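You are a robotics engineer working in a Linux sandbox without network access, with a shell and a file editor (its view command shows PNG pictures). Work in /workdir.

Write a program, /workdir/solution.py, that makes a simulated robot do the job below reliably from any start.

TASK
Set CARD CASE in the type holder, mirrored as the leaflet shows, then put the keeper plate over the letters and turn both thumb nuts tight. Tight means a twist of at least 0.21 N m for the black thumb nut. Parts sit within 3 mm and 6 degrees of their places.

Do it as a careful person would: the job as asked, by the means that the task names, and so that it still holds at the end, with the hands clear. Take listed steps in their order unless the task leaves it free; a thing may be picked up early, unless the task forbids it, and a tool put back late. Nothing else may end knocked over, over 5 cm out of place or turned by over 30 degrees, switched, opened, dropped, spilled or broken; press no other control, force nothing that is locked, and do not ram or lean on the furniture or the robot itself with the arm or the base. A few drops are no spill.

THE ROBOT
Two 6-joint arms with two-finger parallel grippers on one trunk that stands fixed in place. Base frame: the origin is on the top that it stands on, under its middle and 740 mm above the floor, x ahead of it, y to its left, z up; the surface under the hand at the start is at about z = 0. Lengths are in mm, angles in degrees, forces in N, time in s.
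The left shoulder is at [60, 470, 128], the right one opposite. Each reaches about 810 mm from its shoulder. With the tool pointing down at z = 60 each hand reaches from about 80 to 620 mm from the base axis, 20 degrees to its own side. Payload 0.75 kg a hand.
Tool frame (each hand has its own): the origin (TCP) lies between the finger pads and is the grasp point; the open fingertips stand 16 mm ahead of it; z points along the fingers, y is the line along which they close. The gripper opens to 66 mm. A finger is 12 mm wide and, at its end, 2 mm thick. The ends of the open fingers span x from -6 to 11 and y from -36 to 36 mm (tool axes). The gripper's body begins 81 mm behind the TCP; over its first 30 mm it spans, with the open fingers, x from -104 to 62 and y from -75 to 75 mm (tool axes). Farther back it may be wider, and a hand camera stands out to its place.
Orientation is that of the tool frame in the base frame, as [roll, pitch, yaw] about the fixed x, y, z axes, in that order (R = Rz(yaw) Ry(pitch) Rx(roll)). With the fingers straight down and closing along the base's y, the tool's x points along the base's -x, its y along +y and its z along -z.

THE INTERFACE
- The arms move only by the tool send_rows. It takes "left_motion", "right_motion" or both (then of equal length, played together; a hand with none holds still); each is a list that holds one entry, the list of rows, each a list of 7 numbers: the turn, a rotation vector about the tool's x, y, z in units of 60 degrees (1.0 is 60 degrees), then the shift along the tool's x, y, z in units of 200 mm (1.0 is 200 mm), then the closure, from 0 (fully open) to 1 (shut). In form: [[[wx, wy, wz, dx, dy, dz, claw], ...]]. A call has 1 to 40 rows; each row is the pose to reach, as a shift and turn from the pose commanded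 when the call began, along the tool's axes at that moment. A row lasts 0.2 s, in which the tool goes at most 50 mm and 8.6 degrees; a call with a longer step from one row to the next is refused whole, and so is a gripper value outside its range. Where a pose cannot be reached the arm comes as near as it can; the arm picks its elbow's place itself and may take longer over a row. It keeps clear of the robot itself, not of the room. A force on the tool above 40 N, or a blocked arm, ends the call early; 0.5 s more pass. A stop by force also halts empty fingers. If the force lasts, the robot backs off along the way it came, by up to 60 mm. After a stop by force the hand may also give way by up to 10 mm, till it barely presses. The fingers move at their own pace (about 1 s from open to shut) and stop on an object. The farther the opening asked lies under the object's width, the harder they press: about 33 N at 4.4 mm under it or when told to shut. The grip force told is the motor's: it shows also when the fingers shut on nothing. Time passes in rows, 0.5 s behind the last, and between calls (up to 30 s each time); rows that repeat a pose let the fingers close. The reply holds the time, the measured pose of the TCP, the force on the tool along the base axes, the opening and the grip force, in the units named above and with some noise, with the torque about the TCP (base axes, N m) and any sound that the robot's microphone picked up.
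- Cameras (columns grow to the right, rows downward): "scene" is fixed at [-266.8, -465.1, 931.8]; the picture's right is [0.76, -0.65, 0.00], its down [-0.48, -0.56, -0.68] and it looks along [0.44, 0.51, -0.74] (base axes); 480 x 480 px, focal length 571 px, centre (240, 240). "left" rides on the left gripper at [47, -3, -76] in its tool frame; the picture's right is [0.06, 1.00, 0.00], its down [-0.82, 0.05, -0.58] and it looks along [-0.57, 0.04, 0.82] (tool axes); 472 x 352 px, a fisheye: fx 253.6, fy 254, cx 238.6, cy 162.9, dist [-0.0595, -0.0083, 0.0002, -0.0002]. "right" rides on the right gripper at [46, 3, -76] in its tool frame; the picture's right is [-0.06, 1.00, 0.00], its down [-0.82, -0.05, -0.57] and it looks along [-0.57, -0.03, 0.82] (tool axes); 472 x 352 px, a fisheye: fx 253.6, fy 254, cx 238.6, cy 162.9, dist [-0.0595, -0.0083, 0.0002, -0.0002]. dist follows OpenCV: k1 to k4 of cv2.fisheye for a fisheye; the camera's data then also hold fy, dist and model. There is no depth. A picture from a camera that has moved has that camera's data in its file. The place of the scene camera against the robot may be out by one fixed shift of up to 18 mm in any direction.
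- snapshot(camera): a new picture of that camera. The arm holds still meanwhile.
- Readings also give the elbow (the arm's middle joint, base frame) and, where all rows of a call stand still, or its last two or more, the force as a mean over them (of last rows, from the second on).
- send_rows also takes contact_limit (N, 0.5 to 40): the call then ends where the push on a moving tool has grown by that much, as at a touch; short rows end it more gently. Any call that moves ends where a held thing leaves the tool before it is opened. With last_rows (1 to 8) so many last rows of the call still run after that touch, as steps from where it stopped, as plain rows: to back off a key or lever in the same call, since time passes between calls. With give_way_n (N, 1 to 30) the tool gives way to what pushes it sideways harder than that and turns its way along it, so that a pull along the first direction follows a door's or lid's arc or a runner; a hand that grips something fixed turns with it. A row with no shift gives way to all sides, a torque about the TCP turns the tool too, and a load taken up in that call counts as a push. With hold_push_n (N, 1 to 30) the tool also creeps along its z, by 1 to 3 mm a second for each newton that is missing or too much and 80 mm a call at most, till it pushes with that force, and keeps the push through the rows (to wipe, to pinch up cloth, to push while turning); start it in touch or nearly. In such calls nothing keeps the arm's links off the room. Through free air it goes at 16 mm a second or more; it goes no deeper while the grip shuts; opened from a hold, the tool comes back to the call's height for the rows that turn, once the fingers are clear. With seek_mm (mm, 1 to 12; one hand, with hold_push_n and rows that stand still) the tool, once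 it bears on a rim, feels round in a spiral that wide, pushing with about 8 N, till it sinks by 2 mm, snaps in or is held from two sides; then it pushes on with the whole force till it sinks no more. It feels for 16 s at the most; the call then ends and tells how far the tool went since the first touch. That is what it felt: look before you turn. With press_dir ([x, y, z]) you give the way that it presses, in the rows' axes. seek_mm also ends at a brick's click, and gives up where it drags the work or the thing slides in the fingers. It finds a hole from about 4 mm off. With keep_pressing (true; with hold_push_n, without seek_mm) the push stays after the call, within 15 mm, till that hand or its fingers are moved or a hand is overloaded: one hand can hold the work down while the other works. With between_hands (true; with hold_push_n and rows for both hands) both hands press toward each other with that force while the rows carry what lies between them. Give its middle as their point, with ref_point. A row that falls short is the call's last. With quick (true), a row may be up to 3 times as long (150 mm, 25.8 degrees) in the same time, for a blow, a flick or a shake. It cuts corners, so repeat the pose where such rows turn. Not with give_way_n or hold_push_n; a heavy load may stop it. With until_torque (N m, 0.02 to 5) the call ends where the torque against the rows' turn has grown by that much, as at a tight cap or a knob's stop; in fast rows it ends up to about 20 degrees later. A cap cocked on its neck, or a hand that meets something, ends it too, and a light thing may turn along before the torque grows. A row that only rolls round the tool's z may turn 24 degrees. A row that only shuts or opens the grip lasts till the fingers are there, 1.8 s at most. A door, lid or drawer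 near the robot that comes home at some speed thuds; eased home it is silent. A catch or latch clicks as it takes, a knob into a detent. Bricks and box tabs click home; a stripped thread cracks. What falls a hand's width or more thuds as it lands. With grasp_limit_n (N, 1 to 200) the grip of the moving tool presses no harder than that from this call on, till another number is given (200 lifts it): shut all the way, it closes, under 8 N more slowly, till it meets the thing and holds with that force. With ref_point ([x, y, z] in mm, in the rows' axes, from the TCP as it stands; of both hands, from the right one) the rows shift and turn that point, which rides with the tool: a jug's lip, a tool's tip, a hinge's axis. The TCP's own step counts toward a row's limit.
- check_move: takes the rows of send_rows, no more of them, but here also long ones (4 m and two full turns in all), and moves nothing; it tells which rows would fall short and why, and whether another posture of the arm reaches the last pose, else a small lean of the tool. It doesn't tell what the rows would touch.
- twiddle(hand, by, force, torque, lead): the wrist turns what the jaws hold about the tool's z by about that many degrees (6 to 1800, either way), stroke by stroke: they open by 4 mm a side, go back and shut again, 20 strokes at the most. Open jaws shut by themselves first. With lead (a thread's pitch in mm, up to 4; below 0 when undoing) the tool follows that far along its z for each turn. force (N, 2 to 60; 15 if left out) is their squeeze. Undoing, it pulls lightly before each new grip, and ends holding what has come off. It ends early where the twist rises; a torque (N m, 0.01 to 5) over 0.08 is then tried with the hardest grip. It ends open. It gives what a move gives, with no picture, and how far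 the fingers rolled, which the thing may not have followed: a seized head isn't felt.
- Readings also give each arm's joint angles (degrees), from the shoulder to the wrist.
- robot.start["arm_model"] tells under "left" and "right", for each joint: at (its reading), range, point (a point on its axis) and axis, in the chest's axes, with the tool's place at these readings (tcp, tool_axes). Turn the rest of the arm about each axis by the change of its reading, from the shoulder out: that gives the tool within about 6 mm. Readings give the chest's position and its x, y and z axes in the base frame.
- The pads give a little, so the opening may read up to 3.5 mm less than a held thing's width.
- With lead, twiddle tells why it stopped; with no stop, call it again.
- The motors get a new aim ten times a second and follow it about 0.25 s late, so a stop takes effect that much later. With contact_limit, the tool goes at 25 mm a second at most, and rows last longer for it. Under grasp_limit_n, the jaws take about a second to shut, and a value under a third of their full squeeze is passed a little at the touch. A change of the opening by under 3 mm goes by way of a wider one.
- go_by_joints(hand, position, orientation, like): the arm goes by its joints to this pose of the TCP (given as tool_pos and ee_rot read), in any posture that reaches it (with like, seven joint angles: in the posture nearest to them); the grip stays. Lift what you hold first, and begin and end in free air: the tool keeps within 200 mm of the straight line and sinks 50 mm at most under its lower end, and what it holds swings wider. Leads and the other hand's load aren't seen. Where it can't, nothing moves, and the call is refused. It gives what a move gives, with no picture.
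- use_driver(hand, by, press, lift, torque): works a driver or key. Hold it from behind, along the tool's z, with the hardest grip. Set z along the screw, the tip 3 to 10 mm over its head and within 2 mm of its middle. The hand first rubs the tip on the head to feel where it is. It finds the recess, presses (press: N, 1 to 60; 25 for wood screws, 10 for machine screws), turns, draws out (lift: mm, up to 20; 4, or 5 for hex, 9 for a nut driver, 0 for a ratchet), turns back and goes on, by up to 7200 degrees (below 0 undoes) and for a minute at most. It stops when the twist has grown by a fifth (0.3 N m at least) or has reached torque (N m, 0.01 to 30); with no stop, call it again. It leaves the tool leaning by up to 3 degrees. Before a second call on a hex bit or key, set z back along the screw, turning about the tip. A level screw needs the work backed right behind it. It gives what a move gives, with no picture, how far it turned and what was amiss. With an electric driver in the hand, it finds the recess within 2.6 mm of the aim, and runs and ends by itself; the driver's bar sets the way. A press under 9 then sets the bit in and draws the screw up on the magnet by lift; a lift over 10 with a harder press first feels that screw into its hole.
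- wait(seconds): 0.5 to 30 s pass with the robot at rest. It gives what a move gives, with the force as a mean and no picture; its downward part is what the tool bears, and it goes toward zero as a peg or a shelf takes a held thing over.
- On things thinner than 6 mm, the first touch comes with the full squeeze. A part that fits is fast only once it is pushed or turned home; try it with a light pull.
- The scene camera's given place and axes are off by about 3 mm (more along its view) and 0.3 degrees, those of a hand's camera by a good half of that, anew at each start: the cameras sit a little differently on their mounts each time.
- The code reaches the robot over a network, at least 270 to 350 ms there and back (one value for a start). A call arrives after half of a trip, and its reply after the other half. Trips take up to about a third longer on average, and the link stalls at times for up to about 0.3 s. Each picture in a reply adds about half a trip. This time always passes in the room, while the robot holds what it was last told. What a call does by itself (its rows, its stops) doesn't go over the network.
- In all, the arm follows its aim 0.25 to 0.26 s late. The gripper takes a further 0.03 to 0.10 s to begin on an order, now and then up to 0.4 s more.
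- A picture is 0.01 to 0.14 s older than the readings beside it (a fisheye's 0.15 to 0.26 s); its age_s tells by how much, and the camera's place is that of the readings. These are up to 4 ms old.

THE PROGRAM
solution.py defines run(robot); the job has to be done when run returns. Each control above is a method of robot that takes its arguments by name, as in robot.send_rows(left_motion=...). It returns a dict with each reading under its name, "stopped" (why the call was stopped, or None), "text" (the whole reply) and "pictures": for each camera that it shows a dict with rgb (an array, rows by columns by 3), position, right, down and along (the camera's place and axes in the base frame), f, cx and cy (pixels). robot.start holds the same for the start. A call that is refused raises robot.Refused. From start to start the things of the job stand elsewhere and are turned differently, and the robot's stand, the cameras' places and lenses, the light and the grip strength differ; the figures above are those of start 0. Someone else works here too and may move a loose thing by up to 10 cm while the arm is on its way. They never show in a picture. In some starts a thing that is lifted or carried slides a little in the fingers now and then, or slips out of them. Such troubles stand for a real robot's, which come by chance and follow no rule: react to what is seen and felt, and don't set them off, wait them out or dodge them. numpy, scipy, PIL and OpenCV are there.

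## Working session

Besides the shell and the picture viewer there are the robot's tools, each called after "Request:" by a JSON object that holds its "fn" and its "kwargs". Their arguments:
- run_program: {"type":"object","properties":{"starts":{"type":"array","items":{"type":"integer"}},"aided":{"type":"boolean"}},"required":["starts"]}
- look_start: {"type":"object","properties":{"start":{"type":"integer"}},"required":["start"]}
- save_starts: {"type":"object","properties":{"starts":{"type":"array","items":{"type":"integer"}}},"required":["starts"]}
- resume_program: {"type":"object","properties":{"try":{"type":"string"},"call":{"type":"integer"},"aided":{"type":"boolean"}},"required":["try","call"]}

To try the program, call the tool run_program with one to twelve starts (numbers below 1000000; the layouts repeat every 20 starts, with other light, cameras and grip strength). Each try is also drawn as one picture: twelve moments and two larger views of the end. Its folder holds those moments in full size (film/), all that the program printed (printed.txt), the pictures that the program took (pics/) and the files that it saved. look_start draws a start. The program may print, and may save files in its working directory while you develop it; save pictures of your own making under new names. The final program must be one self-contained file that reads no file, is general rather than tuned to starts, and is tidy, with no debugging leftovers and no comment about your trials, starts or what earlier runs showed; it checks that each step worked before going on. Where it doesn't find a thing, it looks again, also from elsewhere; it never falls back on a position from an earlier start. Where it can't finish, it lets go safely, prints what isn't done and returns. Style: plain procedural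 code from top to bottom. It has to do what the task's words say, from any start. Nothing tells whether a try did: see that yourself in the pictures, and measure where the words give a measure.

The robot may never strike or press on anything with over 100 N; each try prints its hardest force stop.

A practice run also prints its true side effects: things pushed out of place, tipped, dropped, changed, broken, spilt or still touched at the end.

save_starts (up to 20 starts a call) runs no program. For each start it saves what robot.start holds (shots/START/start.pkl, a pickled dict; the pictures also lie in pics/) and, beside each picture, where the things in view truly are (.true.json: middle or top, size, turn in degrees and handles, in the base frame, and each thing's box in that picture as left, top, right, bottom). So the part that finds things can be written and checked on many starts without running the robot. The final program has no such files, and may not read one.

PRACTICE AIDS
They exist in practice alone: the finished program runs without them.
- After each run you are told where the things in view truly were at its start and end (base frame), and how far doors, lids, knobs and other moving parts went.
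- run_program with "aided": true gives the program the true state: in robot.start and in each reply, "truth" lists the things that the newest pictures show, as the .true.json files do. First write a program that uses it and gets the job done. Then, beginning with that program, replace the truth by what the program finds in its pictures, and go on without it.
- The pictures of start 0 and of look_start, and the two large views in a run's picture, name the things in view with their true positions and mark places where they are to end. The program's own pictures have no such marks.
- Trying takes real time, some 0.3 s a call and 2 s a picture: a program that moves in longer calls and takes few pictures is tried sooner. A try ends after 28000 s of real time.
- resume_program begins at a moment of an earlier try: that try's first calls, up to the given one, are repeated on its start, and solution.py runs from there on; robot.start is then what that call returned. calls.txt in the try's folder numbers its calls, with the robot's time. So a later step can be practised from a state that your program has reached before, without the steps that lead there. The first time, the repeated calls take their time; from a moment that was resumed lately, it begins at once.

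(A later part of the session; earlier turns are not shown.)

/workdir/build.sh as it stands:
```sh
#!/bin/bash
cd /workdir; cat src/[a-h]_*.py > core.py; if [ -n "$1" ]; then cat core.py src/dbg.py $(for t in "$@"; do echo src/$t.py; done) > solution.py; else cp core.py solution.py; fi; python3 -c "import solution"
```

```bash
cd /workdir && cat src/e_things.py src/f_handle.py
```

```text
# ---------------------------------------------------------------------------------------------
# Finding the things

def off_box(pose, half, point):
    """How far a point lies outside a level rectangle."""
    return norm(np.maximum(abs(apply(inv(pose), point)[:2]) - half, 0))


def off_holder(world, point):
    return min(off_box(world["holder"], half, point) for half in (HOLDER_HALF, TAB_HALF))


def blobs(world, views):
    """Rough places of the letter blocks and of the nuts that stand on the bare table."""
    found = []
    bare = (mosaic(views, "table", 10) > 0.3).astype(np.float32)
    for sort, names, z, radius in (("letter", ["brass"], 13, 10), ("nut", ["black", "grey"], 10, 13)):
        layer = sum(mosaic(views, name, z) for name in names)
        rim = stencil([ring(radius + 16), ring(radius + 9)], (32, 32), TABLE_STEP)
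        core = cv2.GaussianBlur(layer, (0, 0), radius / 2 / TABLE_STEP) - cv2.filter2D(layer, -1, rim / rim.sum())
        peaks = (core == ndimage.maximum_filter(core, 11)) & (core > 0.45)
        peaks &= cv2.filter2D(bare, -1, rim / rim.sum()) > 0.4
        for row, column in sorted(np.argwhere(peaks).tolist(), key=lambda at: -core[at[0], at[1]]):
            pose = TABLE @ shift(column * TABLE_STEP - TABLE_HALF, row * TABLE_STEP - TABLE_HALF)
            point = pose[:3, 3]
            if (off_holder(world, point) > 3 and norm(point) > 55 and -60 < point[0] < 620
                    and off_box(world["leaflet"] @ shift(200), (200, LEAFLET_HALF_WIDTH), point) > 0
                    and all(norm(point[:2] - arm["shoulder"][:2]) > 108 for arm in world["arms"]) and abs(point[1]) < 570
                    and all(apart(pose, other["pose"]) > 16 for other in found)):
                found.append({"sort": sort, "kind": None, "pose": pose})
    return found


def peer(world, spot, distance=150.0, arms=None):
    """Yields pictures of a spot from one side after another, the best placed first."""
    for arm in arms or sorted(world["arms"], key=lambda arm: norm(arm["shoulder"] - spot)):
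        for swing in (0, 45, -45, 90, -90):
            for tilt in (20, 0, -20):
                pose = aimed_at(arm, spot, inward(arm, shift(*spot)) + swing, tilt, distance)
                if travel(world, arm, pose, opening=WIDEST):
                    yield look(arm)
                    break


def match_glyph(view, guess, kinds, search, angles):
    """For each kind of letter: score, kind and pose of its best fit near the guess; the best first."""
    plan = plan_view(view, view["rgb"][..., 0], guess @ shift(z=FACE_TOP), search + 10, 0.5)
    fits = []
    for kind in kinds:
        pattern = cv2.GaussianBlur(stencil(GLYPH[kind], (WIDTH[kind] / 2, BODY_HALF), 0.5), (0, 0), 1.0)
        score, pose = match(plan, 0.5, pattern[1:-1, 2:-2], angles, cv2.TM_CCOEFF_NORMED)
        fits.append((score, kind, guess @ pose))
    return sorted(fits, key=lambda fit: -fit[0])


def turned_away(view, pose, edges):
    """Which edge points belong to sides that the camera doesn't see."""
    return np.sum((edges[:, :3] - (inv(pose) @ camera(view))[:3, 3]) * edges[:, 6:], axis=1) > 0


def fit_letter(view, kind, guess, doubt):
    """Fits a block by its letter and by the rim of the side that faces the camera."""
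    quarter = round(heading((inv(guess) @ camera(view))[:3, 3]) / 90)
    half = (WIDTH[kind] / 2, FOOT_HALF)
    out, across, top = half[quarter % 2], half[1 - quarter % 2], (half[0], BODY_HALF)[quarter % 2]
    side = [(out, y, 0, 0, 1, 0, 0, 0, -1) for y in np.linspace(-5.5, 5.5, 10)]
    side += [(top, y, BODY_TOP, 0, 1, 0, -1, 0, 0) for y in np.linspace(-5, 5, 10)]
    side += [(out, way * across, z, 0, 0, 1, 0, way, 0) for way in (1, -1) for z in np.linspace(2, 10, 6)]
    side = apply(turn("z", 90 * quarter), np.reshape(side, (-1, 3))).reshape(-1, 9)
    parts = [(outline(GLYPH[kind], FACE_TOP, 1.3), view["light"], None), (side, -view["bluish"], view["brass"])]
    seen, _, share = fit_edges(view, inv(camera(view)) @ guess, parts, doubt, (4, 3, 2.5, 2, 2))
    return camera(view) @ seen, share


def read_letter(view, thing):
    """Reads the letter that stands near the thing's last known place. Returns whether there is one."""
    fits = match_glyph(view, level(thing["pose"], thing["pose"][2, 3]), GLYPH, 12, range(0, 360, 5))
    score, kind, pose = fits[0]
    say("read", thing["kind"], [(round(s, 2), k) for s, k, _ in fits[:2]], to_six(pose)[[0, 1, 5]])
    if score < 0.8 or score - fits[1][0] < 0.05 or thing["kind"] not in (None, kind):
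        return False
    thing["kind"], thing["pose"] = kind, fit_letter(view, kind, pose, (2, 2, 0.01, 0.01, 0.01, 5))[0]
    return True


PLATE_EDGES = outline([box(*PLATE_HALF), box(8.4, 34, 15), box(8.4, 34, -15), ring(4.4, STUD_Y), ring(4.4, -STUD_Y)],
                      PLATE_THICK, 2.0)


def fit_plate(view, guess, search, doubt):
    plan = plan_view(view, 2.0 * view["blue"] - view["clear"], guess @ shift(z=PLATE_THICK), search + 95, 2.0)
    rough = guess @ match(plan, 2.0, 2 * stencil([box(*PLATE_HALF)], (44, 92), 2.0) - 1, range(-12, 13, 2))[1]
    parts = [(PLATE_EDGES, view["bluish"], view["blue"])]
    seen, _, share = max((fit_edges(view, inv(camera(view)) @ pose, parts, doubt, (12, 8, 5, 3, 2, 2))
                          for pose in (guess, rough)), key=lambda fit: fit[2])
    return camera(view) @ seen, share


def fit_nut(view, guess, search, doubt, ground="greenish"):
    if search:
        layer = 2.0 * (view["black"] | view["grey"]) - view["clear"]
        plan = plan_view(view, layer, guess @ shift(z=NUT_TOP - 4), search + 20, 1.0)
        guess = guess @ match(plan, 1.0, 2 * stencil([ring(NUT_RADIUS + 1)], (20, 20), 1.0) - 1, [0])[1]
    edges = outline([ring(NUT_RADIUS - 0.2)], NUT_TOP, 1.4)
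    edges[~turned_away(view, guess, edges), 2] = NUT_WAIST
    seen, _, share = fit_edges(view, inv(camera(view)) @ guess, [(edges, -view[ground], view["clear"])],
                               doubt, (8, 6, 4, 3, 3))
    return camera(view) @ seen, share


def locate(view, thing):
    """Brings the pose of a thing at rest up to date. Returns whether it is still about there."""
    if thing["sort"] == "letter":
        return read_letter(view, thing)
    if thing["sort"] == "plate":
        pose, share = fit_plate(view, thing["pose"], 20, (4, 4, 1.5, 0.5, 0.5, 3))
    else:
        pose, share = fit_nut(view, thing["pose"], 15, (3, 3, 0.01, 0.01, 0.01, 0.01))
    say("locate", thing["sort"], share, to_six(inv(thing["pose"]) @ pose))
    if share > 0.45:
        thing["pose"] = level(pose, pose[2, 3])
    return share > 0.45


def in_hand(view, thing, held):
    """The pose in the tool's axes of the thing between the fingers, or None if it isn't seen there."""
    hand = camera(view) @ inv(view["arm"]["mount"])
    slides = np.where(abs(held[1, :3]) > 0.7, 0.0, 1.0)
    if thing["sort"] == "letter":
        score, _, guess = match_glyph(view, hand @ held, thing["kind"], 8, [0])[0]
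        pose, share = fit_letter(view, thing["kind"], guess, np.r_[0.5 + 2 * slides, 6 - 5.8 * slides])
        good = score > 0.5 and share > 0.45
    elif thing["sort"] == "plate":
        pose, share = fit_plate(view, hand @ held, 15, np.r_[1 + 3 * slides, 5 - 4 * slides])
        good = share > 0.3
    else:
        pose, share = fit_nut(view, hand @ held, 0, np.r_[0.3 + 2 * slides, 0.01, 0.01, 0.01])
        good = share > 0.25
    say("in hand", thing["sort"], share, to_six(inv(hand) @ pose @ inv(held)), (inv(hand) @ pose)[:3, 3], view["width"])
    return inv(hand) @ pose if good else None


def take_stock(world, views):
    """Lists the loose things anew; letters that aren't known from before are read from close by."""
    known, world["things"] = world.get("things", []), blobs(world, views)
    if not world.get("plate", {}).get("set"):
        plan = 2 * mosaic(views, "blue", REST_TOP + PLATE_THICK) - mosaic(views, "grey", REST_TOP + PLATE_THICK)
        pose = TABLE @ match(plan, TABLE_STEP, 2 * stencil([box(*PLATE_HALF)], (44, 92), TABLE_STEP) - 1,
                             range(-90, 90, 4))[1]
        world["plate"] = {"sort": "plate", "kind": "plate", "pose": pose @ shift(z=REST_TOP)}
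    for thing in sorted(world["things"], key=lambda thing: thing["pose"][1, 3]):
        same = [old for old in known if old["sort"] == thing["sort"] and apart(old["pose"], thing["pose"]) < 8]
        if same and same[0]["kind"]:
            thing.update(same[0])
        elif thing["sort"] == "nut":
            thing["kind"] = "nut"
        else:
            any(read_letter(view, thing) for view in islice(peer(world, apply(thing["pose"], (0, 0, FACE_TOP))), 2))
    say([(t["kind"], *t["pose"][:2, 3].round().tolist()) for t in world["things"]])


# ---------------------------------------------------------------------------------------------
# Handling

HOVER = 58.0


def above(pose, height):
    return shift(z=height) @ pose


def grip_at(z, yaw, tilt, width, back=0.0):
    """A grip: the tool's pose in the thing's axes, with the fingertips at height z, and the width held."""
    pose = turn("z", yaw) @ shift(back, 0, z) @ downward(0, tilt) @ shift(*-FINGERTIP)
    return {"pose": pose, "width": width}


def setting_grips(thing, arm):
    """Across the body, the camera on the arm's side of the row, no finger over the neighbour."""
    back = max(0.0, 7.5 - WIDTH[thing["kind"]] / 2)
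    return [grip_at(16.0, 90 + 90 * arm["side"], tilt, 2 * BODY_HALF, back) for tilt in (-10, -4)]


def nut_grips(thing, arm, tilts=(0,)):
    facing = inward(arm, thing["pose"]) - heading(thing["pose"][:, 0])
    return [grip_at(NUT_WAIST, facing + swing, tilt, 2 * NUT_RADIUS, 0.0 if tilt else FINGERTIP[0])
            for tilt in tilts for swing in (0, 45, -45, 90, -90, 135, -135)]


def carrying_grips(thing, arm):
    if thing["sort"] == "nut":
        return nut_grips(thing, arm, (0, -15, 12, -28))
    spans = (2 * BODY_HALF, WIDTH[thing["kind"]])
    return [grip_at(16.0, 90 * k, tilt, spans[k % 2]) for tilt in (0, -12, 12, -25) for k in (0, 2, 1, 3)]


def elbow_room(world, thing, point):
    """How far a point on the table is from everything but this thing."""
    gaps = [norm(other["pose"][:2, 3] - point[:2]) - 13 for other in world["things"] if other is not thing]
    if thing is not world["plate"]:
        gaps.append(off_box(world["plate"]["pose"], PLATE_HALF, point))
    return min(*gaps, off_holder(world, point), norm(point[:2]) - 45)


def check_load(arm, view=None):
    """Measures how the thing lies in the fingers now, and returns that."""
    load = arm["load"]
    held = in_hand(view or look(arm), load["thing"], load["held"]) if arm["width"] > 6 else None
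    if held is None:
        raise Setback(f"the {load['thing']['sort']} is not in the fingers as it should be")
    load["held"] = held
    return held


def pick(world, arm, thing, grips):
    """Lifts the thing with the first grip that the arm can take. Returns whether there was one."""
    for grip in grips:
        goal = thing["pose"] @ grip["pose"]
        if travel(world, arm, above(goal, HOVER), [goal], min(WIDEST, grip["width"] + 12)):
            break
    else:
        return False
    if not locate(look(arm), thing):
        thing["kind"] = None
        raise Setback(f"the {thing['sort']} is not where it was")
    goal = thing["pose"] @ grip["pose"]
    glide(arm, above(goal, 35), above(goal, 16))
    settle(arm, above(goal, 16), 2.5)
    glide(arm, goal, pace=6)
    settle(arm, goal)
    set_fingers(arm, 0.0, grasp_limit_n=200)
    held = inv(grip["pose"])
    held[[0, 2], 3] = (inv(tool(arm)) @ thing["pose"])[[0, 2], 3]
    if abs(arm["width"] + 1.2 - grip["width"]) > 2.0:
        say("width", arm["width"], grip["width"])
        set_fingers(arm, grip["width"] + 12)
        thing["kind"] = None
        raise Setback(f"the fingers missed the {thing['sort']}")
    arm["load"] = {"thing": thing, "held": held}
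    glide(arm, above(goal, HOVER + 5))
    return True


def let_go(arm, gap=12.0):
    """Opens the fingers, notes where the thing is left and draws the hand up."""
    thing, pose = arm["load"]["thing"], tool(arm) @ arm["load"]["held"]
    set_fingers(arm, arm["width"] + gap)
    thing["pose"], arm["load"] = level(pose, 0), None
    glide(arm, above(tool(arm), 18), pace=5)
    glide(arm, above(tool(arm), HOVER - 18))


def free_place(world, thing, holds):
    """A bare place on the table where each of the (arm, tool pose in the thing's axes) can get at it."""
    spots = [shift(x, y) for x in range(110, 460, 15) for y in range(-300, 301, 15)]
    gaps = [elbow_room(world, thing, spot[:3, 3]) for spot in spots]
    costs = [max(norm(arm["shoulder"] - spot[:3, 3]) for arm, _ in holds) / 10 - min(gap, 45)
             + apart(spot, thing["pose"]) / 20 for spot, gap in zip(spots, gaps)]
    for k in np.argsort(costs):
        if gaps[k] > 27 and norm(spots[k][:2, 3]) > 135 and all(
                230 < norm(arm["shoulder"][:2] - spots[k][:2, 3]) < 620 for arm, _ in holds):
            places = [spots[k] @ turn("z", yaw) for yaw in range(0, 360, 30)]
            for place in sorted(places, key=lambda place: abs(joints(holds[-1][0], place @ holds[-1][1])[5])):
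                if all(room(world, arm, above(place @ hold, height)) > 25
                       for arm, hold in holds for height in (HOVER + 20, 0)):
                    return place
    return None


def put_down(world, arm, place):
    goal = place @ inv(arm["load"]["held"])
    if not travel(world, arm, above(goal, HOVER), [goal]):
        raise Setback("there is no way to the free place")
    goal = place @ inv(check_load(arm))
    glide(arm, above(goal, 6))
    glide(arm, above(goal, -1.5), pace=3, free=False)
    let_go(arm)


def fetch(world, thing, taker, grips_for):
    """Gets the thing into the taker's hand, by way of a free place if it can't take it where it is."""
    for _ in range(3):
        if pick(world, taker, thing, grips_for(thing, taker)):
            return
        givers = sorted(world["arms"], key=lambda arm: norm(arm["shoulder"] - thing["pose"][:3, 3]))
        for giver, grip in ((giver, grip) for giver in givers for grip in carrying_grips(thing, giver)):
            if min(room(world, giver, above(thing["pose"] @ grip["pose"], z)) for z in (0, HOVER)) > 10:
                place = free_place(world, thing, [(giver, grip["pose"]), (taker, grips_for(thing, taker)[0]["pose"])])
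                if place is not None and pick(world, giver, thing, [grip]):
                    say("relay", giver["name"], to_six(place)[[0, 1, 5]])
                    put_down(world, giver, place)
                    break
    raise Setback(f"the {thing['sort']} is out of reach")


def work_in(arm, goal, push, sunk):
    """Presses down on the goal and feels round it, till the tool is less than sunk mm above it."""
    pressing = above(goal, push)
    glide(arm, pressing, pace=2, free=False)
    for radius in (1.5, 2.5, 3.5, 4.5, 5.5):
        say("work in", radius, tool(arm)[:3, 3] - goal[:3, 3])
        if tool(arm)[2, 3] - goal[2, 3] < sunk:
            return
        follow(arm, [shift(x, y) @ pressing for x, y in ring(radius)[::2]], free=False)
    if tool(arm)[2, 3] - goal[2, 3] >= sunk:
        raise Setback(f"the {arm['load']['thing']['sort']} does not go down")
```

```bash
cd /workdir && cat src/g_job.py src/h_run.py src/dbg.py src/full.py
```

```text
# ---------------------------------------------------------------------------------------------
# The letters

def seats(arm):
    """The letters' places in the holder's axes, in the order of setting: each row from its far end."""
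    for word, x, half in zip(WORDS, SLOT_X, SLOT_HALF_LENGTH):
        filled = 0.2 - half
        for rank, kind in enumerate(word[::arm["side"]]):
            pose = shift(x, arm["side"] * (filled + WIDTH[kind] / 2), SLOT_FLOOR) @ turn("z", -90)
            yield {"kind": kind, "word": word, "pose": pose, "last": rank == len(word) - 1}
            filled += WIDTH[kind]


def holder_from(world, view):
    """The holder's pose as this hand sees it from where it is now."""
    if not fit_holder(view, world["holder"], 0):
        return world["holder"]
    top = camera(view) @ view["holder"][0] @ shift(z=HOLDER_TOP)
    say("holder", view["share"], to_six(inv(world["holder"]) @ level(top, top[2, 3] - HOLDER_TOP))[[0, 1, 2, 5]])
    return level(top, top[2, 3] - HOLDER_TOP)


def is_seated(view, holder, seat):
    score, _, pose = match_glyph(view, holder @ seat["pose"], seat["kind"], 5, [0])[0]
    off = (inv(holder @ seat["pose"]) @ pose)[:2, 3]
    say("seated?", seat["kind"], score, off)
    return score > 0.6 and abs(off[0]) < 4.5 and abs(off[1]) < 1.8


def insert(world, arm, seat):
    """Lowers the block, leaning a little, onto the slot's rim, slides it across till it drops in,
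    and closes it up to its neighbour."""
    holder, rim = world["holder"], HOLDER_TOP - SLOT_FLOOR

    def at(across, back, up, lean=3.5):
        spot = seat["pose"][:3, 3] + (across, arm["side"] * back, up)
        return holder @ shift(*spot) @ turn("y", lean) @ turn("z", -90) @ inv(arm["load"]["held"])

    def height():
        six = to_six(inv(holder @ shift(*seat["pose"][:3, 3])) @ tool(arm) @ arm["load"]["held"] @ turn("z", 90))
        say("  at", six * (1, arm["side"], 1, 1, 1, 1), np.array(arm["reply"][arm["name"] + "_wrist_force"]))
        return six[2]

    if not travel(world, arm, at(-2, 5, 55)):
        raise Setback("there is no way to the holder")
    for _ in range(3):
        glide(arm, at(-2, 5, 34))
        view = look(arm)
        holder = holder_from(world, view)
        check_load(arm, view)
        settle(arm, at(-2, 5, 34), 2.0)
        glide(arm, at(-2, 5, rim + 3), pace=6)
        settle(arm, at(-2, 5, rim + 3), 1.2)
        back = -2 if seat["last"] else 5
        glide(arm, at(-2, back, rim + 2), at(-2, back, rim - 3), pace=2, free=False)
        for across in (3, 6, 9):
            if height() < rim - 4.5:
                break
            follow(arm, line(arm, at(across - 5, back, rim - 3), at(across, back, rim - 6), 1.2), free=False)
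        glide(arm, at(0.5, back, -1, 1), pace=2, free=False)
        if height() < 5:
            break
        glide(arm, above(tool(arm), 25))
    else:
        raise Setback("the letter does not go into the slot")
    glide(arm, at(0, -2, 0.5, 0), pace=2, free=False)
    height()
    thing = arm["load"]["thing"]
    let_go(arm, 8)
    world["things"] = [other for other in world["things"] if other is not thing]
    if not is_seated(look(arm), holder, seat):
        raise Setback("the letter does not stand in its place")


def set_letter(world, arm, seat):
    blocks = [thing for thing in world["things"] if thing["kind"] == seat["kind"]]
    if not blocks:
        raise Setback("no such letter is to be seen")
    fetch(world, min(blocks, key=lambda thing: norm(arm["shoulder"] - thing["pose"][:3, 3])), arm, setting_grips)
    insert(world, arm, seat)


# ---------------------------------------------------------------------------------------------
# The keeper plate

def lay_plate(world):
    plate, seat = world["plate"], world["holder"] @ shift(z=HOLDER_TOP)
    arm = min(world["arms"], key=lambda arm: norm(arm["shoulder"] - plate["pose"][:3, 3]))
    grips = [grip_at(2.0, yaw, tilt, 2 * PLATE_HALF[0], back)
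             for back in (0, 20, -20, 36, -36) for tilt in (-10, -20, 0, -30, 10) for yaw in (90, -90)]

    def ends(hold):
        both = [seat @ turn("z", yaw) for yaw in (0, 180)]
        both = [end for end in both if min(room(world, arm, above(end @ hold, z)) for z in (0, 70)) > 15]
        return sorted(both, key=lambda end: abs(joints(arm, end @ hold)[5]))

    if not pick(world, arm, plate, [grip for grip in grips if ends(grip["pose"])]):
        raise Setback("the plate is out of reach")
    held = arm["load"]["held"]
    for end in ends(inv(held)):
        if travel(world, arm, above(end @ inv(held), 60)):
            break
    else:
        raise Setback("there is no way to the holder")
    aside = above(shift(-45 if seat[0, 3] > 200 else 45) @ end @ inv(held), 55)
    glide(arm, aside)
    end = holder_from(world, look(arm)) @ inv(world["holder"]) @ end
    studs = STUD_TOP - HOLDER_TOP
    glide(arm, above(end @ inv(held), 50), above(end @ inv(held), studs + 15))
    goal = end @ inv(check_load(arm))
    glide(arm, above(goal, studs + 3))
    settle(arm, above(goal, studs + 3), 0.7)
    work_in(arm, goal, studs - 5, studs - 2.5)
    work_in(arm, goal, 8, 11)
    work_in(arm, goal, -0.5, 3)
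    let_go(arm)
    pose, share = fit_plate(look(arm), end, 0, (2, 2, 4, 3, 3, 2))
    say("plate laid", share, to_six(inv(end) @ pose))
    if share < 0.3 or apart(pose, end) > 3 or abs(pose[2, 3] - end[2, 3]) > 3:
        raise Setback("the plate does not lie flat on the holder")
    plate.update(pose=end, set=True)


# ---------------------------------------------------------------------------------------------
# The thumb nuts

def twist(arm):
    return abs(arm["reply"][arm["name"] + "_torque"][2])


def roll(arm, to, pace=20.0, **options):
    """Turns the last joint alone to a reading. Returns whether it got there."""
    goal = np.r_[arm["aim"][:5], to]
    return send(arm, np.linspace(arm["aim"], goal, 2 + int(abs(to - arm["aim"][5]) / pace))[1:], **options)


def roll_range(world, arm, centred):
    """The widest range of the last joint in which the hand can turn over the stud."""
    q, limits = joints(arm, centred), []
    for way in (-1, 1):
        poses = [forward(arm, np.r_[q[:5], way * angle + arm["offsets"][5]]) for angle in range(0, 161, 10)]
        count = ([room(world, arm, pose) > 18 for pose in poses] + [False]).index(False)
        while count > 3 and not allowed(arm, poses[:count]):
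            count -= 1
        limits.append(way * 10.0 * max(count - 2, 2))
    return limits


def take_hold(arm, centred, angle, squeeze):
    """Opens, rolls back to the angle, comes to the stud's axis and shuts on the nut."""
    set_fingers(arm, 2 * NUT_RADIUS + 9)
    roll(arm, angle)
    settle(arm, forward(arm, np.r_[joints(arm, centred)[:5], arm["read"][5] + arm["offsets"][5]]))
    set_fingers(arm, 2 * NUT_RADIUS - 10, grasp_limit_n=squeeze)
    say("hold", tool(arm)[:3, 3] - centred[:3, 3], arm["width"], arm["reply"][arm["name"] + "_grasp_force"])
    if abs(arm["width"] + 1 - 2 * NUT_RADIUS) > 2.5:
        raise Setback("the nut is not on the stud")


def screw_down(world, arm, centred):
    """Runs the nut down with a light grip, then tightens it in small steps with a firm one."""
    low, high = roll_range(world, arm, centred)
    turned = 0.0
    while turned < 5000:
        take_hold(arm, above(centred, max(0.0, 7.5 - turned * 1.25 / 360)), low, 10)
        free = roll(arm, high, until_torque=0.15)
        turned += arm["read"][5] - low
        say("stroke", low, high, turned, free, twist(arm))
        if free and twist(arm) < 0.17:
            continue
        take_hold(arm, above(centred, max(0.0, 7.5 - turned * 1.25 / 360)), max(low, -45.0), 200)
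        for _ in range(30):
            roll(arm, arm["aim"][5] + 2)
            say("  twist", arm["read"][5], arm["reply"][arm["name"] + "_torque"][2])
            if twist(arm) > TIGHT + 0.07:
                return
    raise Setback("the nut does not get tight")


def fit_thumb_nut(world, side):
    stud = shift(0, side * STUD_Y, HOLDER_TOP + PLATE_THICK)
    arm = min(world["arms"], key=lambda arm: norm(arm["shoulder"] - (world["holder"] @ stud)[:3, 3]))
    nuts = [thing for thing in world["things"] if thing["kind"] == "nut"]
    if not nuts:
        raise Setback("no thumb nut is to be seen")
    nut = min(nuts, key=lambda thing: norm(arm["shoulder"] - thing["pose"][:3, 3]))
    fetch(world, nut, arm, nut_grips)
    upright = downward(inward(arm, world["holder"] @ stud))
    held = check_load(arm)
    seat = shift(*(world["holder"] @ stud)[:3, 3])
    if not travel(world, arm, above(seat @ upright @ shift(*-held[:3, 3]), 45)):
        raise Setback("there is no way to the holder")
    seat = shift(*(holder_from(world, look(arm)) @ stud)[:3, 3])
    goal, tip = seat @ upright @ shift(*-held[:3, 3]), STUD_TOP - stud[2, 3]
    glide(arm, above(goal, tip + 3))
    settle(arm, above(goal, tip + 3), 0.7)
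    work_in(arm, goal, tip - 5.5, tip - 2.2)
    arm["load"] = None
    world["things"] = [other for other in world["things"] if other is not nut]
    screw_down(world, arm, above(seat @ upright, NUT_WAIST + 0.5 + FINGERTIP[2]))
    set_fingers(arm, 2 * NUT_RADIUS + 9)
    roll(arm, 0.0)
    glide(arm, above(tool(arm), HOVER))
    pose, share = fit_nut(look(arm), seat, 0, (0.4, 0.4, 5, 0.01, 0.01, 0.01), "bluish")
    say("nut", share, pose[:3, 3] - seat[:3, 3])


# ---------------------------------------------------------------------------------------------
# The job

def empty_hands(world):
    """Sets down whatever is held and takes both hands out of the way."""
    for arm in world["arms"]:
        if arm["width"] < 6 and arm["load"]:
            arm["load"]["thing"]["kind"], arm["load"] = None, None
        if not arm["load"] and arm["opening"] < arm["width"]:
            set_fingers(arm, arm["width"] + 9)
        if tool(arm)[2, 3] < 90:
            glide(arm, above(tool(arm), 100 - tool(arm)[2, 3]), free=False)
        if arm["load"]:
            thing, held = arm["load"]["thing"], arm["load"]["held"]
            place = thing["pose"] if thing["sort"] == "plate" else free_place(world, thing, [(arm, inv(held))])
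            if place is not None and travel(world, arm, above(place @ inv(held), HOVER)):
                glide(arm, above(place @ inv(held), -1.5), pace=4, free=False)
                let_go(arm)
                thing["kind"] = None
        if not arm["parked"]:
            park(world, arm)


def persist(world, step, *details):
    """Takes a step; after a setback it looks over the table again and takes the step anew."""
    for left in range(4, -1, -1):
        try:
            return step(world, *details)
        except Setback as setback:
            say("SETBACK", setback)
            if not left:
                raise
        empty_hands(world)
        take_stock(world, [view for arm in world["arms"] for view in survey(arm)])


def run(robot):
    world = W["world"] = {}
    to_do = ["the letters", "the keeper plate", "the first thumb nut", "the second thumb nut"]
    try:
        get_ready(robot, world)
        take_stock(world, world["views"])
        setter = min(world["arms"], key=lambda arm: norm(arm["shoulder"] - world["holder"][:3, 3]))
        for seat in seats(setter):
            persist(world, set_letter, setter, seat)
        to_do.pop(0)
        persist(world, lay_plate)
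        to_do.pop(0)
        for side in (1, -1):
            persist(world, fit_thumb_nut, side)
            to_do.pop(0)
    except Setback as setback:
        print(f"Not done: {', '.join(to_do)}. Reason: {setback}.")
    empty_hands(world)


# ---- development only ----
import pickle, time, traceback
np.set_printoptions(suppress=True, linewidth=200, precision=2)
LOG, TXT, W = [], [], {}
def say(*a):
    TXT.append(f"[{W.get('n',0)} p{len(LOG)} {W.get('clock',0):.0f}s] " + ' '.join(str(np.round(x,2)) if isinstance(x,(float,np.ndarray)) else str(x) for x in a))
class Spy:
    def __init__(s, r): s.r = r; s.start = r.start; s.Refused = r.Refused
    def __getattr__(s, k):
        def call(**kw):
            o = getattr(s.r, k)(**kw)
            W['n'] = W.get('n', 0) + 1; W['clock'] = o.get('clock', W.get('clock', 0))
            if 'truth' in o and k == 'snapshot': W['truth'] = o['truth']
            odd = [q for q in o if 'out of reach' in q or 'short' in q]
            if o.get('stopped') or odd: say(k, 'STOP', o.get('stopped'), [(q, str(o[q])[:160]) for q in odd])
            return o
        return call
_look = look
def look(arm):
    v = _look(arm)
    v['n'] = len(LOG)
    LOG.append(dict({k: v[k] for k in ('rgb','position','right','down','along','f','fy','cx','cy','dist','width','read')},
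                    arm={k: np.copy(arm[k]) if isinstance(arm[k], np.ndarray) else arm[k] for k in ('name','side','shoulder','offsets','mount','told_mount','finger_mount')},
                    truth=W.get('truth'), by=[f.name for f in traceback.extract_stack()[-5:-1]], holder_pose=W['world'].get('holder')))
    return v
def dump():
    w = W['world']
    for l in LOG: l['rgb'] = cv2.imencode('.png', l['rgb'])[1]
    arms = [{k: v for k, v in a.items() if k not in ('robot', 'reply')} for a in w.get('arms', [])]
    pickle.dump(dict(log=LOG, arms=arms, world={k: w[k] for k in w if k in ('holder','leaflet','numbers','things')}, extra=W.get('extra')), open('log.pkl', 'wb'))
    open('say.txt', 'w').write('\n'.join(TXT) + '\n')
_run = run
def run(robot):
    try:
        _run(Spy(robot))
    except Exception:
        say(traceback.format_exc()); print(TXT[-1][-150:])
    dump()
```

```bash
cd /workdir && ./build.sh full
```

```text
(no output)
```

Request:
{"fn": "run_program", "kwargs": {"starts": [0,1,2,5,6,11], "aided": true}}

```text
start 0: the program ran to its end; ended at 729 s after 384 calls; force stops 0; side effects: none; picture: runs/013_start0/film.png
truly, at the start (base frame, mm): brass letter c block middle [128.0, 160.0, 13.0], turned -141.0 degrees; brass letter a block middle [102.0, 69.0, 13.0], turned 142.0 degrees; brass letter r block middle [188.0, 445.0, 13.0], turned 13.0 degrees; brass letter d block middle [123.0, -121.0, 13.0], turned 70.0 degrees; brass letter c block middle [319.0, 71.0, 13.0], turned 107.0 degrees; brass letter a block middle [300.0, -9.0, 13.0], turned -175.0 degrees; brass letter s block middle [175.0, -43.0, 13.0], turned -72.0 degrees; brass letter e block middle [233.0, 368.0, 13.0], turned -156.0 degrees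; blue keeper plate middle [268.0, -257.0, 18.0], turned -4.0 degrees; black thumb nut middle [260.0, -46.0, 8.0], turned -177.0 degrees; black thumb nut middle [329.0, 252.0, 8.0], turned 96.0 degrees; brass letter n block middle [310.0, 335.0, 13.0], turned -94.0 degrees; plate rest middle [268.0, -257.0, 7.0], turned -95.0 degrees; leaflet middle [489.0, 102.0, 133.0], turned -94.0 degrees; brass letter p block middle [215.0, -125.0, 13.0], turned -85.0 degrees
truly, at the end (base frame, mm): brass letter c block middle [82.0, 156.0, 8.0], turned 86.0 degrees; brass letter a block middle [245.0, 93.0, 19.0], turned -90.0 degrees; brass letter r block middle [207.0, 449.0, 8.0], turned -169.0 degrees; brass letter d block middle [123.0, -121.0, 13.0], turned 70.0 degrees; brass letter c block middle [245.0, 76.0, 19.0], turned -91.0 degrees; brass letter a block middle [300.0, -9.0, 13.0], turned -175.0 degrees; brass letter s block middle [175.0, -43.0, 13.0], turned -72.0 degrees; brass letter e block middle [233.0, 368.0, 13.0], turned -156.0 degrees; blue keeper plate middle [268.0, -257.0, 18.0], turned -4.0 degrees; black thumb nut middle [260.0, -46.0, 8.0], turned -177.0 degrees; black thumb nut middle [329.0, 252.0, 8.0], turned 96.0 degrees; brass letter n block middle [310.0, 335.0, 13.0], turned -94.0 degrees; plate rest middle [268.0, -257.0, 7.0], turned -95.0 degrees
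Not done: the letters, the keeper plate, the first thumb nut, the second thumb nut. Reason: no such letter is to be seen.

start 1: the program ran to its end; ended at 1342 s after 671 calls; force stops 1, the hardest at 48 N; side effects: none; picture: runs/013_start1/film.png
truly, at the start (base frame, mm): brass letter c block middle [331.0, 213.0, 13.0], turned 177.0 degrees; brass letter a block middle [182.0, 16.0, 13.0], turned -164.0 degrees; brass letter r block middle [296.0, 228.0, 13.0], turned -82.0 degrees; brass letter d block middle [316.0, -100.0, 13.0], turned 63.0 degrees; brass letter c block middle [188.0, -164.0, 13.0], turned -84.0 degrees; brass letter a block middle [344.0, 129.0, 13.0], turned -157.0 degrees; brass letter s block middle [160.0, 254.0, 13.0], turned 18.0 degrees; brass letter e block middle [393.0, 245.0, 13.0], turned 10.0 degrees; blue keeper plate middle [212.0, -297.0, 18.0], turned 1.0 degrees; black thumb nut middle [301.0, 424.0, 8.0], turned -161.0 degrees; black thumb nut middle [416.0, -247.0, 8.0], turned 104.0 degrees; brass letter p block middle [265.0, -175.0, 13.0], turned -85.0 degrees; brass letter n block middle [360.0, 285.0, 13.0], turned -94.0 degrees; leaflet middle [539.0, 78.0, 133.0], turned -97.0 degrees; plate rest middle [212.0, -297.0, 7.0], turned -90.0 degrees
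truly, at the end (base frame, mm): brass letter c block middle [295.0, 25.0, 19.0], turned -90.0 degrees; brass letter a block middle [265.0, 44.0, 19.0], turned -90.0 degrees; brass letter r block middle [295.0, 57.0, 19.0], turned -90.0 degrees; brass letter d block middle [295.0, 73.0, 19.0], turned -90.0 degrees; brass letter c block middle [265.0, 27.0, 19.0], turned -90.0 degrees; brass letter a block middle [295.0, 41.0, 19.0], turned -90.0 degrees; brass letter s block middle [265.0, 59.0, 19.0], turned -90.0 degrees; brass letter e block middle [265.0, 73.0, 19.0], turned -90.0 degrees; blue keeper plate middle [280.0, 51.0, 22.0], turned -91.0 degrees; black thumb nut middle [280.0, 110.0, 34.0], turned 135.0 degrees; black thumb nut middle [118.0, 240.0, 8.0], turned 106.0 degrees; plate rest middle [212.0, -297.0, 7.0], turned -90.0 degrees; brass letter n block middle [360.0, 285.0, 13.0], turned -94.0 degrees
Not done: the first thumb nut, the second thumb nut. Reason: the nut does not go down.

start 2: the program ran to its end; ended at 935 s after 473 calls; force stops 0; side effects: none; picture: runs/013_start2/film.png
truly, at the start (base frame, mm): brass letter c block middle [128.0, 264.0, 13.0], turned 29.0 degrees; brass letter a block middle [290.0, -63.0, 13.0], turned -143.0 degrees; brass letter r block middle [286.0, 265.0, 13.0], turned 98.0 degrees; brass letter d block middle [130.0, -318.0, 13.0], turned 30.0 degrees; brass letter c block middle [71.0, -67.0, 13.0], turned 29.0 degrees; brass letter a block middle [194.0, 147.0, 13.0], turned -70.0 degrees; brass letter s block middle [256.0, 142.0, 13.0], turned -142.0 degrees; brass letter e block middle [83.0, -16.0, 13.0], turned -122.0 degrees; blue keeper plate middle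 [314.0, -382.0, 18.0], turned 10.0 degrees; black thumb nut middle [19.0, 122.0, 8.0], turned 167.0 degrees; black thumb nut middle [211.0, -254.0, 8.0], turned 167.0 degrees; brass letter n block middle [260.0, 185.0, 13.0], turned -94.0 degrees; leaflet middle [492.0, -40.0, 133.0], turned -88.0 degrees; brass letter p block middle [165.0, -275.0, 13.0], turned -85.0 degrees; plate rest middle [314.0, -382.0, 7.0], turned -81.0 degrees
truly, at the end (base frame, mm): brass letter c block middle [128.0, 264.0, 13.0], turned 29.0 degrees; brass letter a block middle [195.0, -57.0, 19.0], turned -90.0 degrees; brass letter r block middle [195.0, -41.0, 19.0], turned -90.0 degrees; brass letter d block middle [195.0, -25.0, 19.0], turned -90.0 degrees; brass letter c block middle [195.0, -75.0, 19.0], turned -90.0 degrees; brass letter a block middle [244.0, 26.0, 9.0], turned -65.0 degrees; brass letter s block middle [165.0, -41.0, 19.0], turned -90.0 degrees; brass letter e block middle [165.0, -26.0, 19.0], turned -90.0 degrees; blue keeper plate middle [314.0, -382.0, 18.0], turned 10.0 degrees; black thumb nut middle [19.0, 122.0, 8.0], turned 167.0 degrees; black thumb nut middle [211.0, -254.0, 8.0], turned 167.0 degrees; plate rest middle [314.0, -382.0, 7.0], turned -81.0 degrees; brass letter p block middle [165.0, -275.0, 13.0], turned -85.0 degrees
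Not done: the letters, the keeper plate, the first thumb nut, the second thumb nut. Reason: no such letter is to be seen.

start 5: the program ran to its end; ended at 1129 s after 563 calls; force stops 0; side effects: none; picture: runs/013_start5/film.png
truly, at the start (base frame, mm): brass letter c block middle [347.0, 329.0, 13.0], turned 17.0 degrees; brass letter a block middle [297.0, -144.0, 13.0], turned -104.0 degrees; brass letter r block middle [265.0, 191.0, 13.0], turned 54.0 degrees; brass letter d block middle [248.0, -95.0, 13.0], turned 41.0 degrees; brass letter c block middle [375.0, -217.0, 13.0], turned -94.0 degrees; brass letter a block middle [250.0, -351.0, 13.0], turned 45.0 degrees; brass letter s block middle [396.0, 274.0, 13.0], turned 121.0 degrees; brass letter e block middle [373.0, 134.0, 13.0], turned 41.0 degrees; blue keeper plate middle [360.0, -341.0, 18.0], turned -32.0 degrees; black thumb nut middle [209.0, 122.0, 8.0], turned 138.0 degrees; black thumb nut middle [153.0, -54.0, 8.0], turned -13.0 degrees; brass letter p block middle [315.0, -225.0, 13.0], turned -85.0 degrees; brass letter n block middle [410.0, 235.0, 13.0], turned -94.0 degrees; plate rest middle [360.0, -341.0, 7.0], turned -123.0 degrees; leaflet middle [642.0, 74.0, 133.0], turned -83.0 degrees
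truly, at the end (base frame, mm): brass letter c block middle [347.0, 329.0, 13.0], turned 17.0 degrees; brass letter a block middle [345.0, -7.0, 19.0], turned -90.0 degrees; brass letter r block middle [345.0, 9.0, 19.0], turned -90.0 degrees; brass letter d block middle [345.0, 25.0, 19.0], turned -90.0 degrees; brass letter c block middle [375.0, -217.0, 13.0], turned -94.0 degrees; brass letter a block middle [216.0, -302.0, 13.0], turned -121.0 degrees; brass letter s block middle [396.0, 274.0, 13.0], turned 121.0 degrees; brass letter e block middle [373.0, 134.0, 13.0], turned 41.0 degrees; blue keeper plate middle [360.0, -341.0, 18.0], turned -32.0 degrees; black thumb nut middle [209.0, 122.0, 8.0], turned 138.0 degrees; black thumb nut middle [153.0, -54.0, 8.0], turned -13.0 degrees; plate rest middle [360.0, -341.0, 7.0], turned -123.0 degrees; brass letter p block middle [315.0, -225.0, 13.0], turned -85.0 degrees; brass letter n block middle [410.0, 235.0, 13.0], turned -94.0 degrees
Not done: the letters, the keeper plate, the first thumb nut, the second thumb nut. Reason: the letter does not go into the slot.

start 6: the program ran to its end; ended at 1307 s after 642 calls; force stops 0; side effects: none; picture: runs/013_start6/film.png
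truly, at the start (base frame, mm): brass letter c block middle [249.0, 294.0, 13.0], turned -120.0 degrees; brass letter a block middle [311.0, 153.0, 13.0], turned -27.0 degrees; brass letter r block middle [305.0, 105.0, 13.0], turned 146.0 degrees; brass letter d block middle [314.0, 59.0, 13.0], turned 157.0 degrees; brass letter c block middle [351.0, -39.0, 13.0], turned -152.0 degrees; brass letter a block middle [250.0, -100.0, 13.0], turned -149.0 degrees; brass letter s block middle [401.0, 78.0, 13.0], turned -46.0 degrees; brass letter e block middle [274.0, 55.0, 13.0], turned -158.0 degrees; blue keeper plate middle [152.0, -257.0, 18.0], turned 10.0 degrees; black thumb nut middle [43.0, 245.0, 8.0], turned -139.0 degrees; black thumb nut middle [153.0, 305.0, 8.0], turned -67.0 degrees; brass letter p block middle [215.0, -125.0, 13.0], turned -85.0 degrees; leaflet middle [544.0, 122.0, 133.0], turned -95.0 degrees; brass letter n block middle [310.0, 335.0, 13.0], turned -94.0 degrees; plate rest middle [152.0, -257.0, 7.0], turned -81.0 degrees
truly, at the end (base frame, mm): brass letter c block middle [245.0, 75.0, 19.0], turned -90.0 degrees; brass letter a block middle [245.0, 91.0, 19.0], turned -90.0 degrees; brass letter r block middle [245.0, 107.0, 19.0], turned -90.0 degrees; brass letter d block middle [245.0, 123.0, 19.0], turned -90.0 degrees; brass letter c block middle [215.0, 77.0, 19.0], turned -90.0 degrees; brass letter a block middle [215.0, 94.0, 19.0], turned -90.0 degrees; brass letter s block middle [215.0, 109.0, 19.0], turned -90.0 degrees; brass letter e block middle [215.0, 123.0, 19.0], turned -90.0 degrees; blue keeper plate middle [230.0, 101.0, 22.0], turned -90.0 degrees; black thumb nut middle [230.0, 40.0, 34.0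], turned -133.0 degrees; black thumb nut middle [230.0, 160.0, 34.0], turned -145.0 degrees; brass letter n block middle [310.0, 335.0, 13.0], turned -94.0 degrees; plate rest middle [152.0, -257.0, 7.0], turned -81.0 degrees

start 11: the program ran to its end; ended at 962 s after 550 calls; force stops 0; side effects: none; picture: runs/013_start11/film.png
truly, at the start (base frame, mm): brass letter c block middle [190.0, 10.0, 13.0], turned -155.0 degrees; brass letter a block middle [175.0, 199.0, 13.0], turned 67.0 degrees; brass letter r block middle [82.0, 134.0, 13.0], turned 155.0 degrees; brass letter d block middle [41.0, 110.0, 13.0], turned 42.0 degrees; brass letter c block middle [82.0, -151.0, 13.0], turned 111.0 degrees; brass letter a block middle [191.0, -143.0, 13.0], turned -150.0 degrees; brass letter s block middle [147.0, -121.0, 13.0], turned 173.0 degrees; brass letter e block middle [74.0, 52.0, 13.0], turned -48.0 degrees; blue keeper plate middle [134.0, -352.0, 18.0], turned -9.0 degrees; black thumb nut middle [185.0, 327.0, 8.0], turned -152.0 degrees; black thumb nut middle [164.0, -240.0, 8.0], turned 38.0 degrees; leaflet middle [408.0, -134.0, 133.0], turned -80.0 degrees; brass letter n block middle [210.0, 235.0, 13.0], turned -94.0 degrees; plate rest middle [134.0, -352.0, 7.0], turned -100.0 degrees; brass letter p block middle [115.0, -225.0, 13.0], turned -85.0 degrees
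truly, at the end (base frame, mm): brass letter c block middle [115.0, -22.0, 19.0], turned -91.0 degrees; brass letter a block middle [115.0, -5.0, 19.0], turned -90.0 degrees; brass letter r block middle [145.0, 9.0, 19.0], turned -90.0 degrees; brass letter d block middle [145.0, 25.0, 19.0], turned -90.0 degrees; brass letter c block middle [145.0, -25.0, 19.0], turned -90.0 degrees; brass letter a block middle [145.0, -7.0, 19.0], turned -90.0 degrees; brass letter s block middle [115.0, 10.0, 19.0], turned -90.0 degrees; brass letter e block middle [115.0, 24.0, 19.0], turned -90.0 degrees; blue keeper plate middle [134.0, -352.0, 18.0], turned -9.0 degrees; black thumb nut middle [185.0, 327.0, 8.0], turned -152.0 degrees; black thumb nut middle [164.0, -240.0, 8.0], turned 38.0 degrees; plate rest middle [134.0, -352.0, 7.0], turned -100.0 degrees; brass letter n block middle [210.0, 235.0, 13.0], turned -94.0 degrees; brass letter p block middle [115.0, -225.0, 13.0], turned -85.0 degrees
Not done: the keeper plate, the first thumb nut, the second thumb nut. Reason: the plate is out of reach.
```

```bash
cd /workdir && cat runs/013_start0/say.txt | cut -c1-260
```

```text
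[55 p20 112s] read None [(0.97, 'P'), (0.75, 'A')] [ 214.45 -127.46  -85.  ]
[58 p21 115s] read None [(0.95, 'D'), (0.78, 'C')] [ 123.35 -124.5    70.  ]
[61 p22 118s] read None [(0.93, 'S'), (0.69, 'P')] [175.41 -45.49 -70.  ]
[64 p23 121s] read None [(0.98, 'A'), (0.74, 'P')] [ 300.37  -10.46 -175.  ]
[68 p24 134s] read None [(0.95, 'A'), (0.72, 'P')] [102.7   66.06 140.  ]
[71 p25 138s] read None [(0.94, 'C'), (0.72, 'D')] [320.54  68.16 105.  ]
[74 p26 142s] read None [(0.93, 'C'), (0.71, 'D')] [ 128.35  157.65 -135.  ]
[77 p27 147s] read None [(0.94, 'N'), (0.79, 'A')] [309.13 333.41 -95.  ]
[80 p28 150s] read None [(0.93, 'E'), (0.68, 'P')] [ 232.7  365.6 -155. ]
[83 p29 153s] read None [(0.94, 'R'), (0.77, 'P')] [186.67 442.89  15.  ]
[83 p29 153s] [('C', 320.0, 68.0), ('A', 300.0, -11.0), ('N', 310.0, 333.0), ('A', 103.0, 66.0), ('S', 176.0, -46.0), ('P', 215.0, -128.0), ('C', 129.0, 158.0), ('D', 124.0, -124.0), ('R', 187.0, 443.0), ('E', 233.0, 366.0), ('nut', 262.0, -48.0), ('nut', 330.
[86 p30 160s] read C [(0.94, 'C'), (0.72, 'D')] [ 128.52  157.84 -141.12]
[94 p30 173s] width 0.0 15.0
[95 p30 175s] SETBACK the fingers missed the letter
[122 p41 234s] read None [(0.95, 'C'), (0.72, 'D')] [  54.94  140.03 -145.  ]
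[122 p41 234s] [('C', 320.0, 68.0), ('A', 300.0, -11.0), ('S', 176.0, -46.0), ('N', 310.0, 333.0), ('P', 215.0, -128.0), ('A', 103.0, 66.0), ('D', 124.0, -124.0), ('C', 55.0, 140.0), ('R', 187.0, 443.0), ('E', 233.0, 366.0), ('nut', 262.0, -48.0), ('nut', 330.
[125 p42 239s] read C [(0.93, 'C'), (0.71, 'D')] [  54.96  140.62 -152.71]
[134 p42 254s] send_rows STOP stopped in row 1 (left hand): the held thing left the tool; the commanded pose is now the measured one []
[134 p42 254s] SETBACK the left arm was stopped on its way
[161 p53 310s] read None [(0.77, 'P'), (0.7, 'R')] [ 71.94 153.73 -25.  ]
[164 p54 314s] read None [(0.77, 'P'), (0.7, 'R')] [ 71.07 153.03 -25.  ]
[164 p54 314s] [(None, 82.0, 154.0), ('C', 320.0, 68.0), ('A', 300.0, -11.0), ('S', 176.0, -46.0), ('N', 310.0, 333.0), ('A', 103.0, 66.0), ('P', 215.0, -128.0), ('D', 124.0, -124.0), ('R', 187.0, 443.0), ('E', 233.0, 366.0), ('nut', 262.0, -48.0), ('nut', 330
[167 p55 319s] read C [(0.94, 'C'), (0.71, 'D')] [320.18  68.78 106.34]
[172 p55 330s] relay left [200. 285. -30.]
[175 p56 336s] in hand letter 0.78 [-1.34  0.17  3.02  0.02 -0.19 -0.01] [ 2.98  0.16 36.03] 13.9
[184 p57 357s] read C [(0.94, 'C'), (0.72, 'D')] [200.19 283.86 -30.33]
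[194 p58 374s] holder 0.43 [ 0.26 -0.23 -0.02  0.02]
[194 p58 374s] in hand letter 0.82 [-1.47  0.17  3.41 -0.01 -0.78  0.03] [ 4.21  0.17 35.79] 13.9
[197 p58 380s]   at [-1.59  4.17  9.58 -0.31  3.42  0.17] [ 0.5 -1.7  4.8]
[198 p58 382s]   at [-0.11  3.55  6.05  0.06  3.8  -0.29] [-5.1  5.1  0. ]
[199 p58 385s]   at [ 0.08  4.77 -2.   -0.07  1.32  0.1 ] [ 3.3 -5.6  0.7]
[200 p58 387s]   at [ 0.76 -1.7  -0.28 -0.1   0.08  0.27] [-2.6  6.4 -0.7]
[204 p59 393s] seated? C 0.88 [-2.  0.]
[207 p60 399s] read A [(0.96, 'A'), (0.74, 'P')] [102.11  66.26 142.23]
[219 p61 422s] holder 0.45 [ 0.22  0.05 -0.12  0.08]
[219 p61 422s] in hand letter 0.78 [-1.68  0.19  2.18  0.02  0.85  0.  ] [ 5.26  0.18 33.84] 13.9
[222 p61 428s]   at [-2.41  4.37  9.79  0.09  3.6  -0.04] [ 1.4 -1.1  4. ]
[223 p61 430s]   at [-0.12  4.93  6.45  0.26  3.87 -0.17] [-4.6  4.1  0.6]
[224 p61 432s]   at [ 0.05  4.61 -0.89 -0.06  1.2   0.31] [ 3.  -5.1 -2.6]
[225 p61 434s]   at [-0.17 -0.45 -0.47  0.12  0.17  0.58] [-2.4  5.5 -0.3]
[229 p62 440s] seated? A 0.97 [-1.5 -0.5]
[230 p62 440s] check_move STOP None [('left hand would fall short', "row 19, 20, 21, 22 (row 19: the arm would meet the robot's body; short by 11.0 mm and 0.0 degrees; another posture of the arm reaches the last pose)")]
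[233 p63 447s] read R [(0.95, 'R'), (0.77, 'P')] [186.7  442.66  10.77]
[240 p63 460s] send_rows STOP stopped in row 9 (left hand): the held thing left the tool; the commanded pose is now the measured one []
[240 p63 460s] SETBACK the left arm was stopped on its way
[267 p74 512s] read None [(0.77, 'P'), (0.71, 'R')] [ 71.94 153.73 -25.  ]
[270 p75 516s] read None [(0.77, 'P'), (0.7, 'R')] [ 71.07 153.03 -25.  ]
[273 p76 521s] read None [(0.77, 'P'), (0.7, 'R')] [ 207.44  451.93 -130.  ]
[276 p77 525s] read None [(0.77, 'P'), (0.7, 'R')] [ 206.85  450.46 -130.  ]
[276 p77 525s] [(None, 82.0, 154.0), (None, 206.0, 444.0), ('A', 300.0, -11.0), ('N', 310.0, 333.0), ('S', 176.0, -46.0), ('P', 215.0, -128.0), ('D', 124.0, -124.0), ('E', 233.0, 366.0), ('nut', 262.0, -48.0), ('nut', 330.0, 250.0), ('nut', -50.0, 420.0)]
[276 p77 525s] SETBACK no such letter is to be seen
[303 p88 578s] read None [(0.77, 'P'), (0.7, 'R')] [ 71.94 153.73 -25.  ]
[306 p89 582s] read None [(0.77, 'P'), (0.71, 'R')] [ 71.07 153.03 -25.  ]
[309 p90 587s] read None [(0.77, 'P'), (0.7, 'R')] [ 206.73  451.87 -130.  ]
[312 p91 592s] read None [(0.77, 'P'), (0.7, 'R')] [194.65 445.23 -35.  ]
[312 p91 592s] [(None, 82.0, 154.0), (None, 206.0, 444.0), ('A', 300.0, -11.0), ('N', 310.0, 333.0), ('S', 176.0, -46.0), ('P', 215.0, -128.0), ('D', 124.0, -124.0), ('E', 233.0, 366.0), ('nut', 262.0, -48.0), ('nut', 330.0, 250.0), ('nut', -48.0, 72.0)]
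[312 p91 592s] SETBACK no such letter is to be seen
[338 p102 644s] read None [(0.77, 'P'), (0.7, 'R')] [ 72.15 154.18 -25.  ]
[341 p103 648s] read None [(0.77, 'P'), (0.7, 'R')] [ 71.73 153.27 -25.  ]
[344 p104 653s] read None [(0.78, 'P'), (0.7, 'R')] [ 206.73  451.87 -130.  ]
[347 p105 657s] read None [(0.77, 'P'), (0.71, 'R')] [194.53 445.93 -35.  ]
[347 p105 657s] [(None, 82.0, 154.0), (None, 206.0, 444.0), ('A', 300.0, -11.0), ('N', 310.0, 333.0), ('S', 176.0, -46.0), ('P', 215.0, -128.0), ('D', 124.0, -124.0), ('E', 233.0, 366.0), ('nut', 262.0, -48.0), ('nut', 330.0, 250.0), ('nut', -58.0, -6.0), ('nu
[347 p105 657s] SETBACK no such letter is to be seen
[374 p116 712s] read None [(0.77, 'P'), (0.71, 'R')] [ 72.15 154.18 -25.  ]
[377 p117 716s] read None [(0.77, 'P'), (0.7, 'R')] [ 71.07 153.03 -25.  ]
[380 p118 721s] read None [(0.77, 'P'), (0.7, 'R')] [ 207.44  451.93 -130.  ]
[383 p119 725s] read None [(0.76, 'P'), (0.71, 'R')] [193.96 445.11 -35.  ]
[383 p119 725s] [(None, 82.0, 154.0), ('A', 300.0, -11.0), (None, 206.0, 444.0), ('S', 176.0, -46.0), ('N', 310.0, 333.0), ('P', 215.0, -128.0), ('D', 124.0, -124.0), ('E', 233.0, 366.0), ('nut', 262.0, -48.0), ('nut', 330.0, 250.0)]
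[383 p119 725s] SETBACK no such letter is to be seen
```

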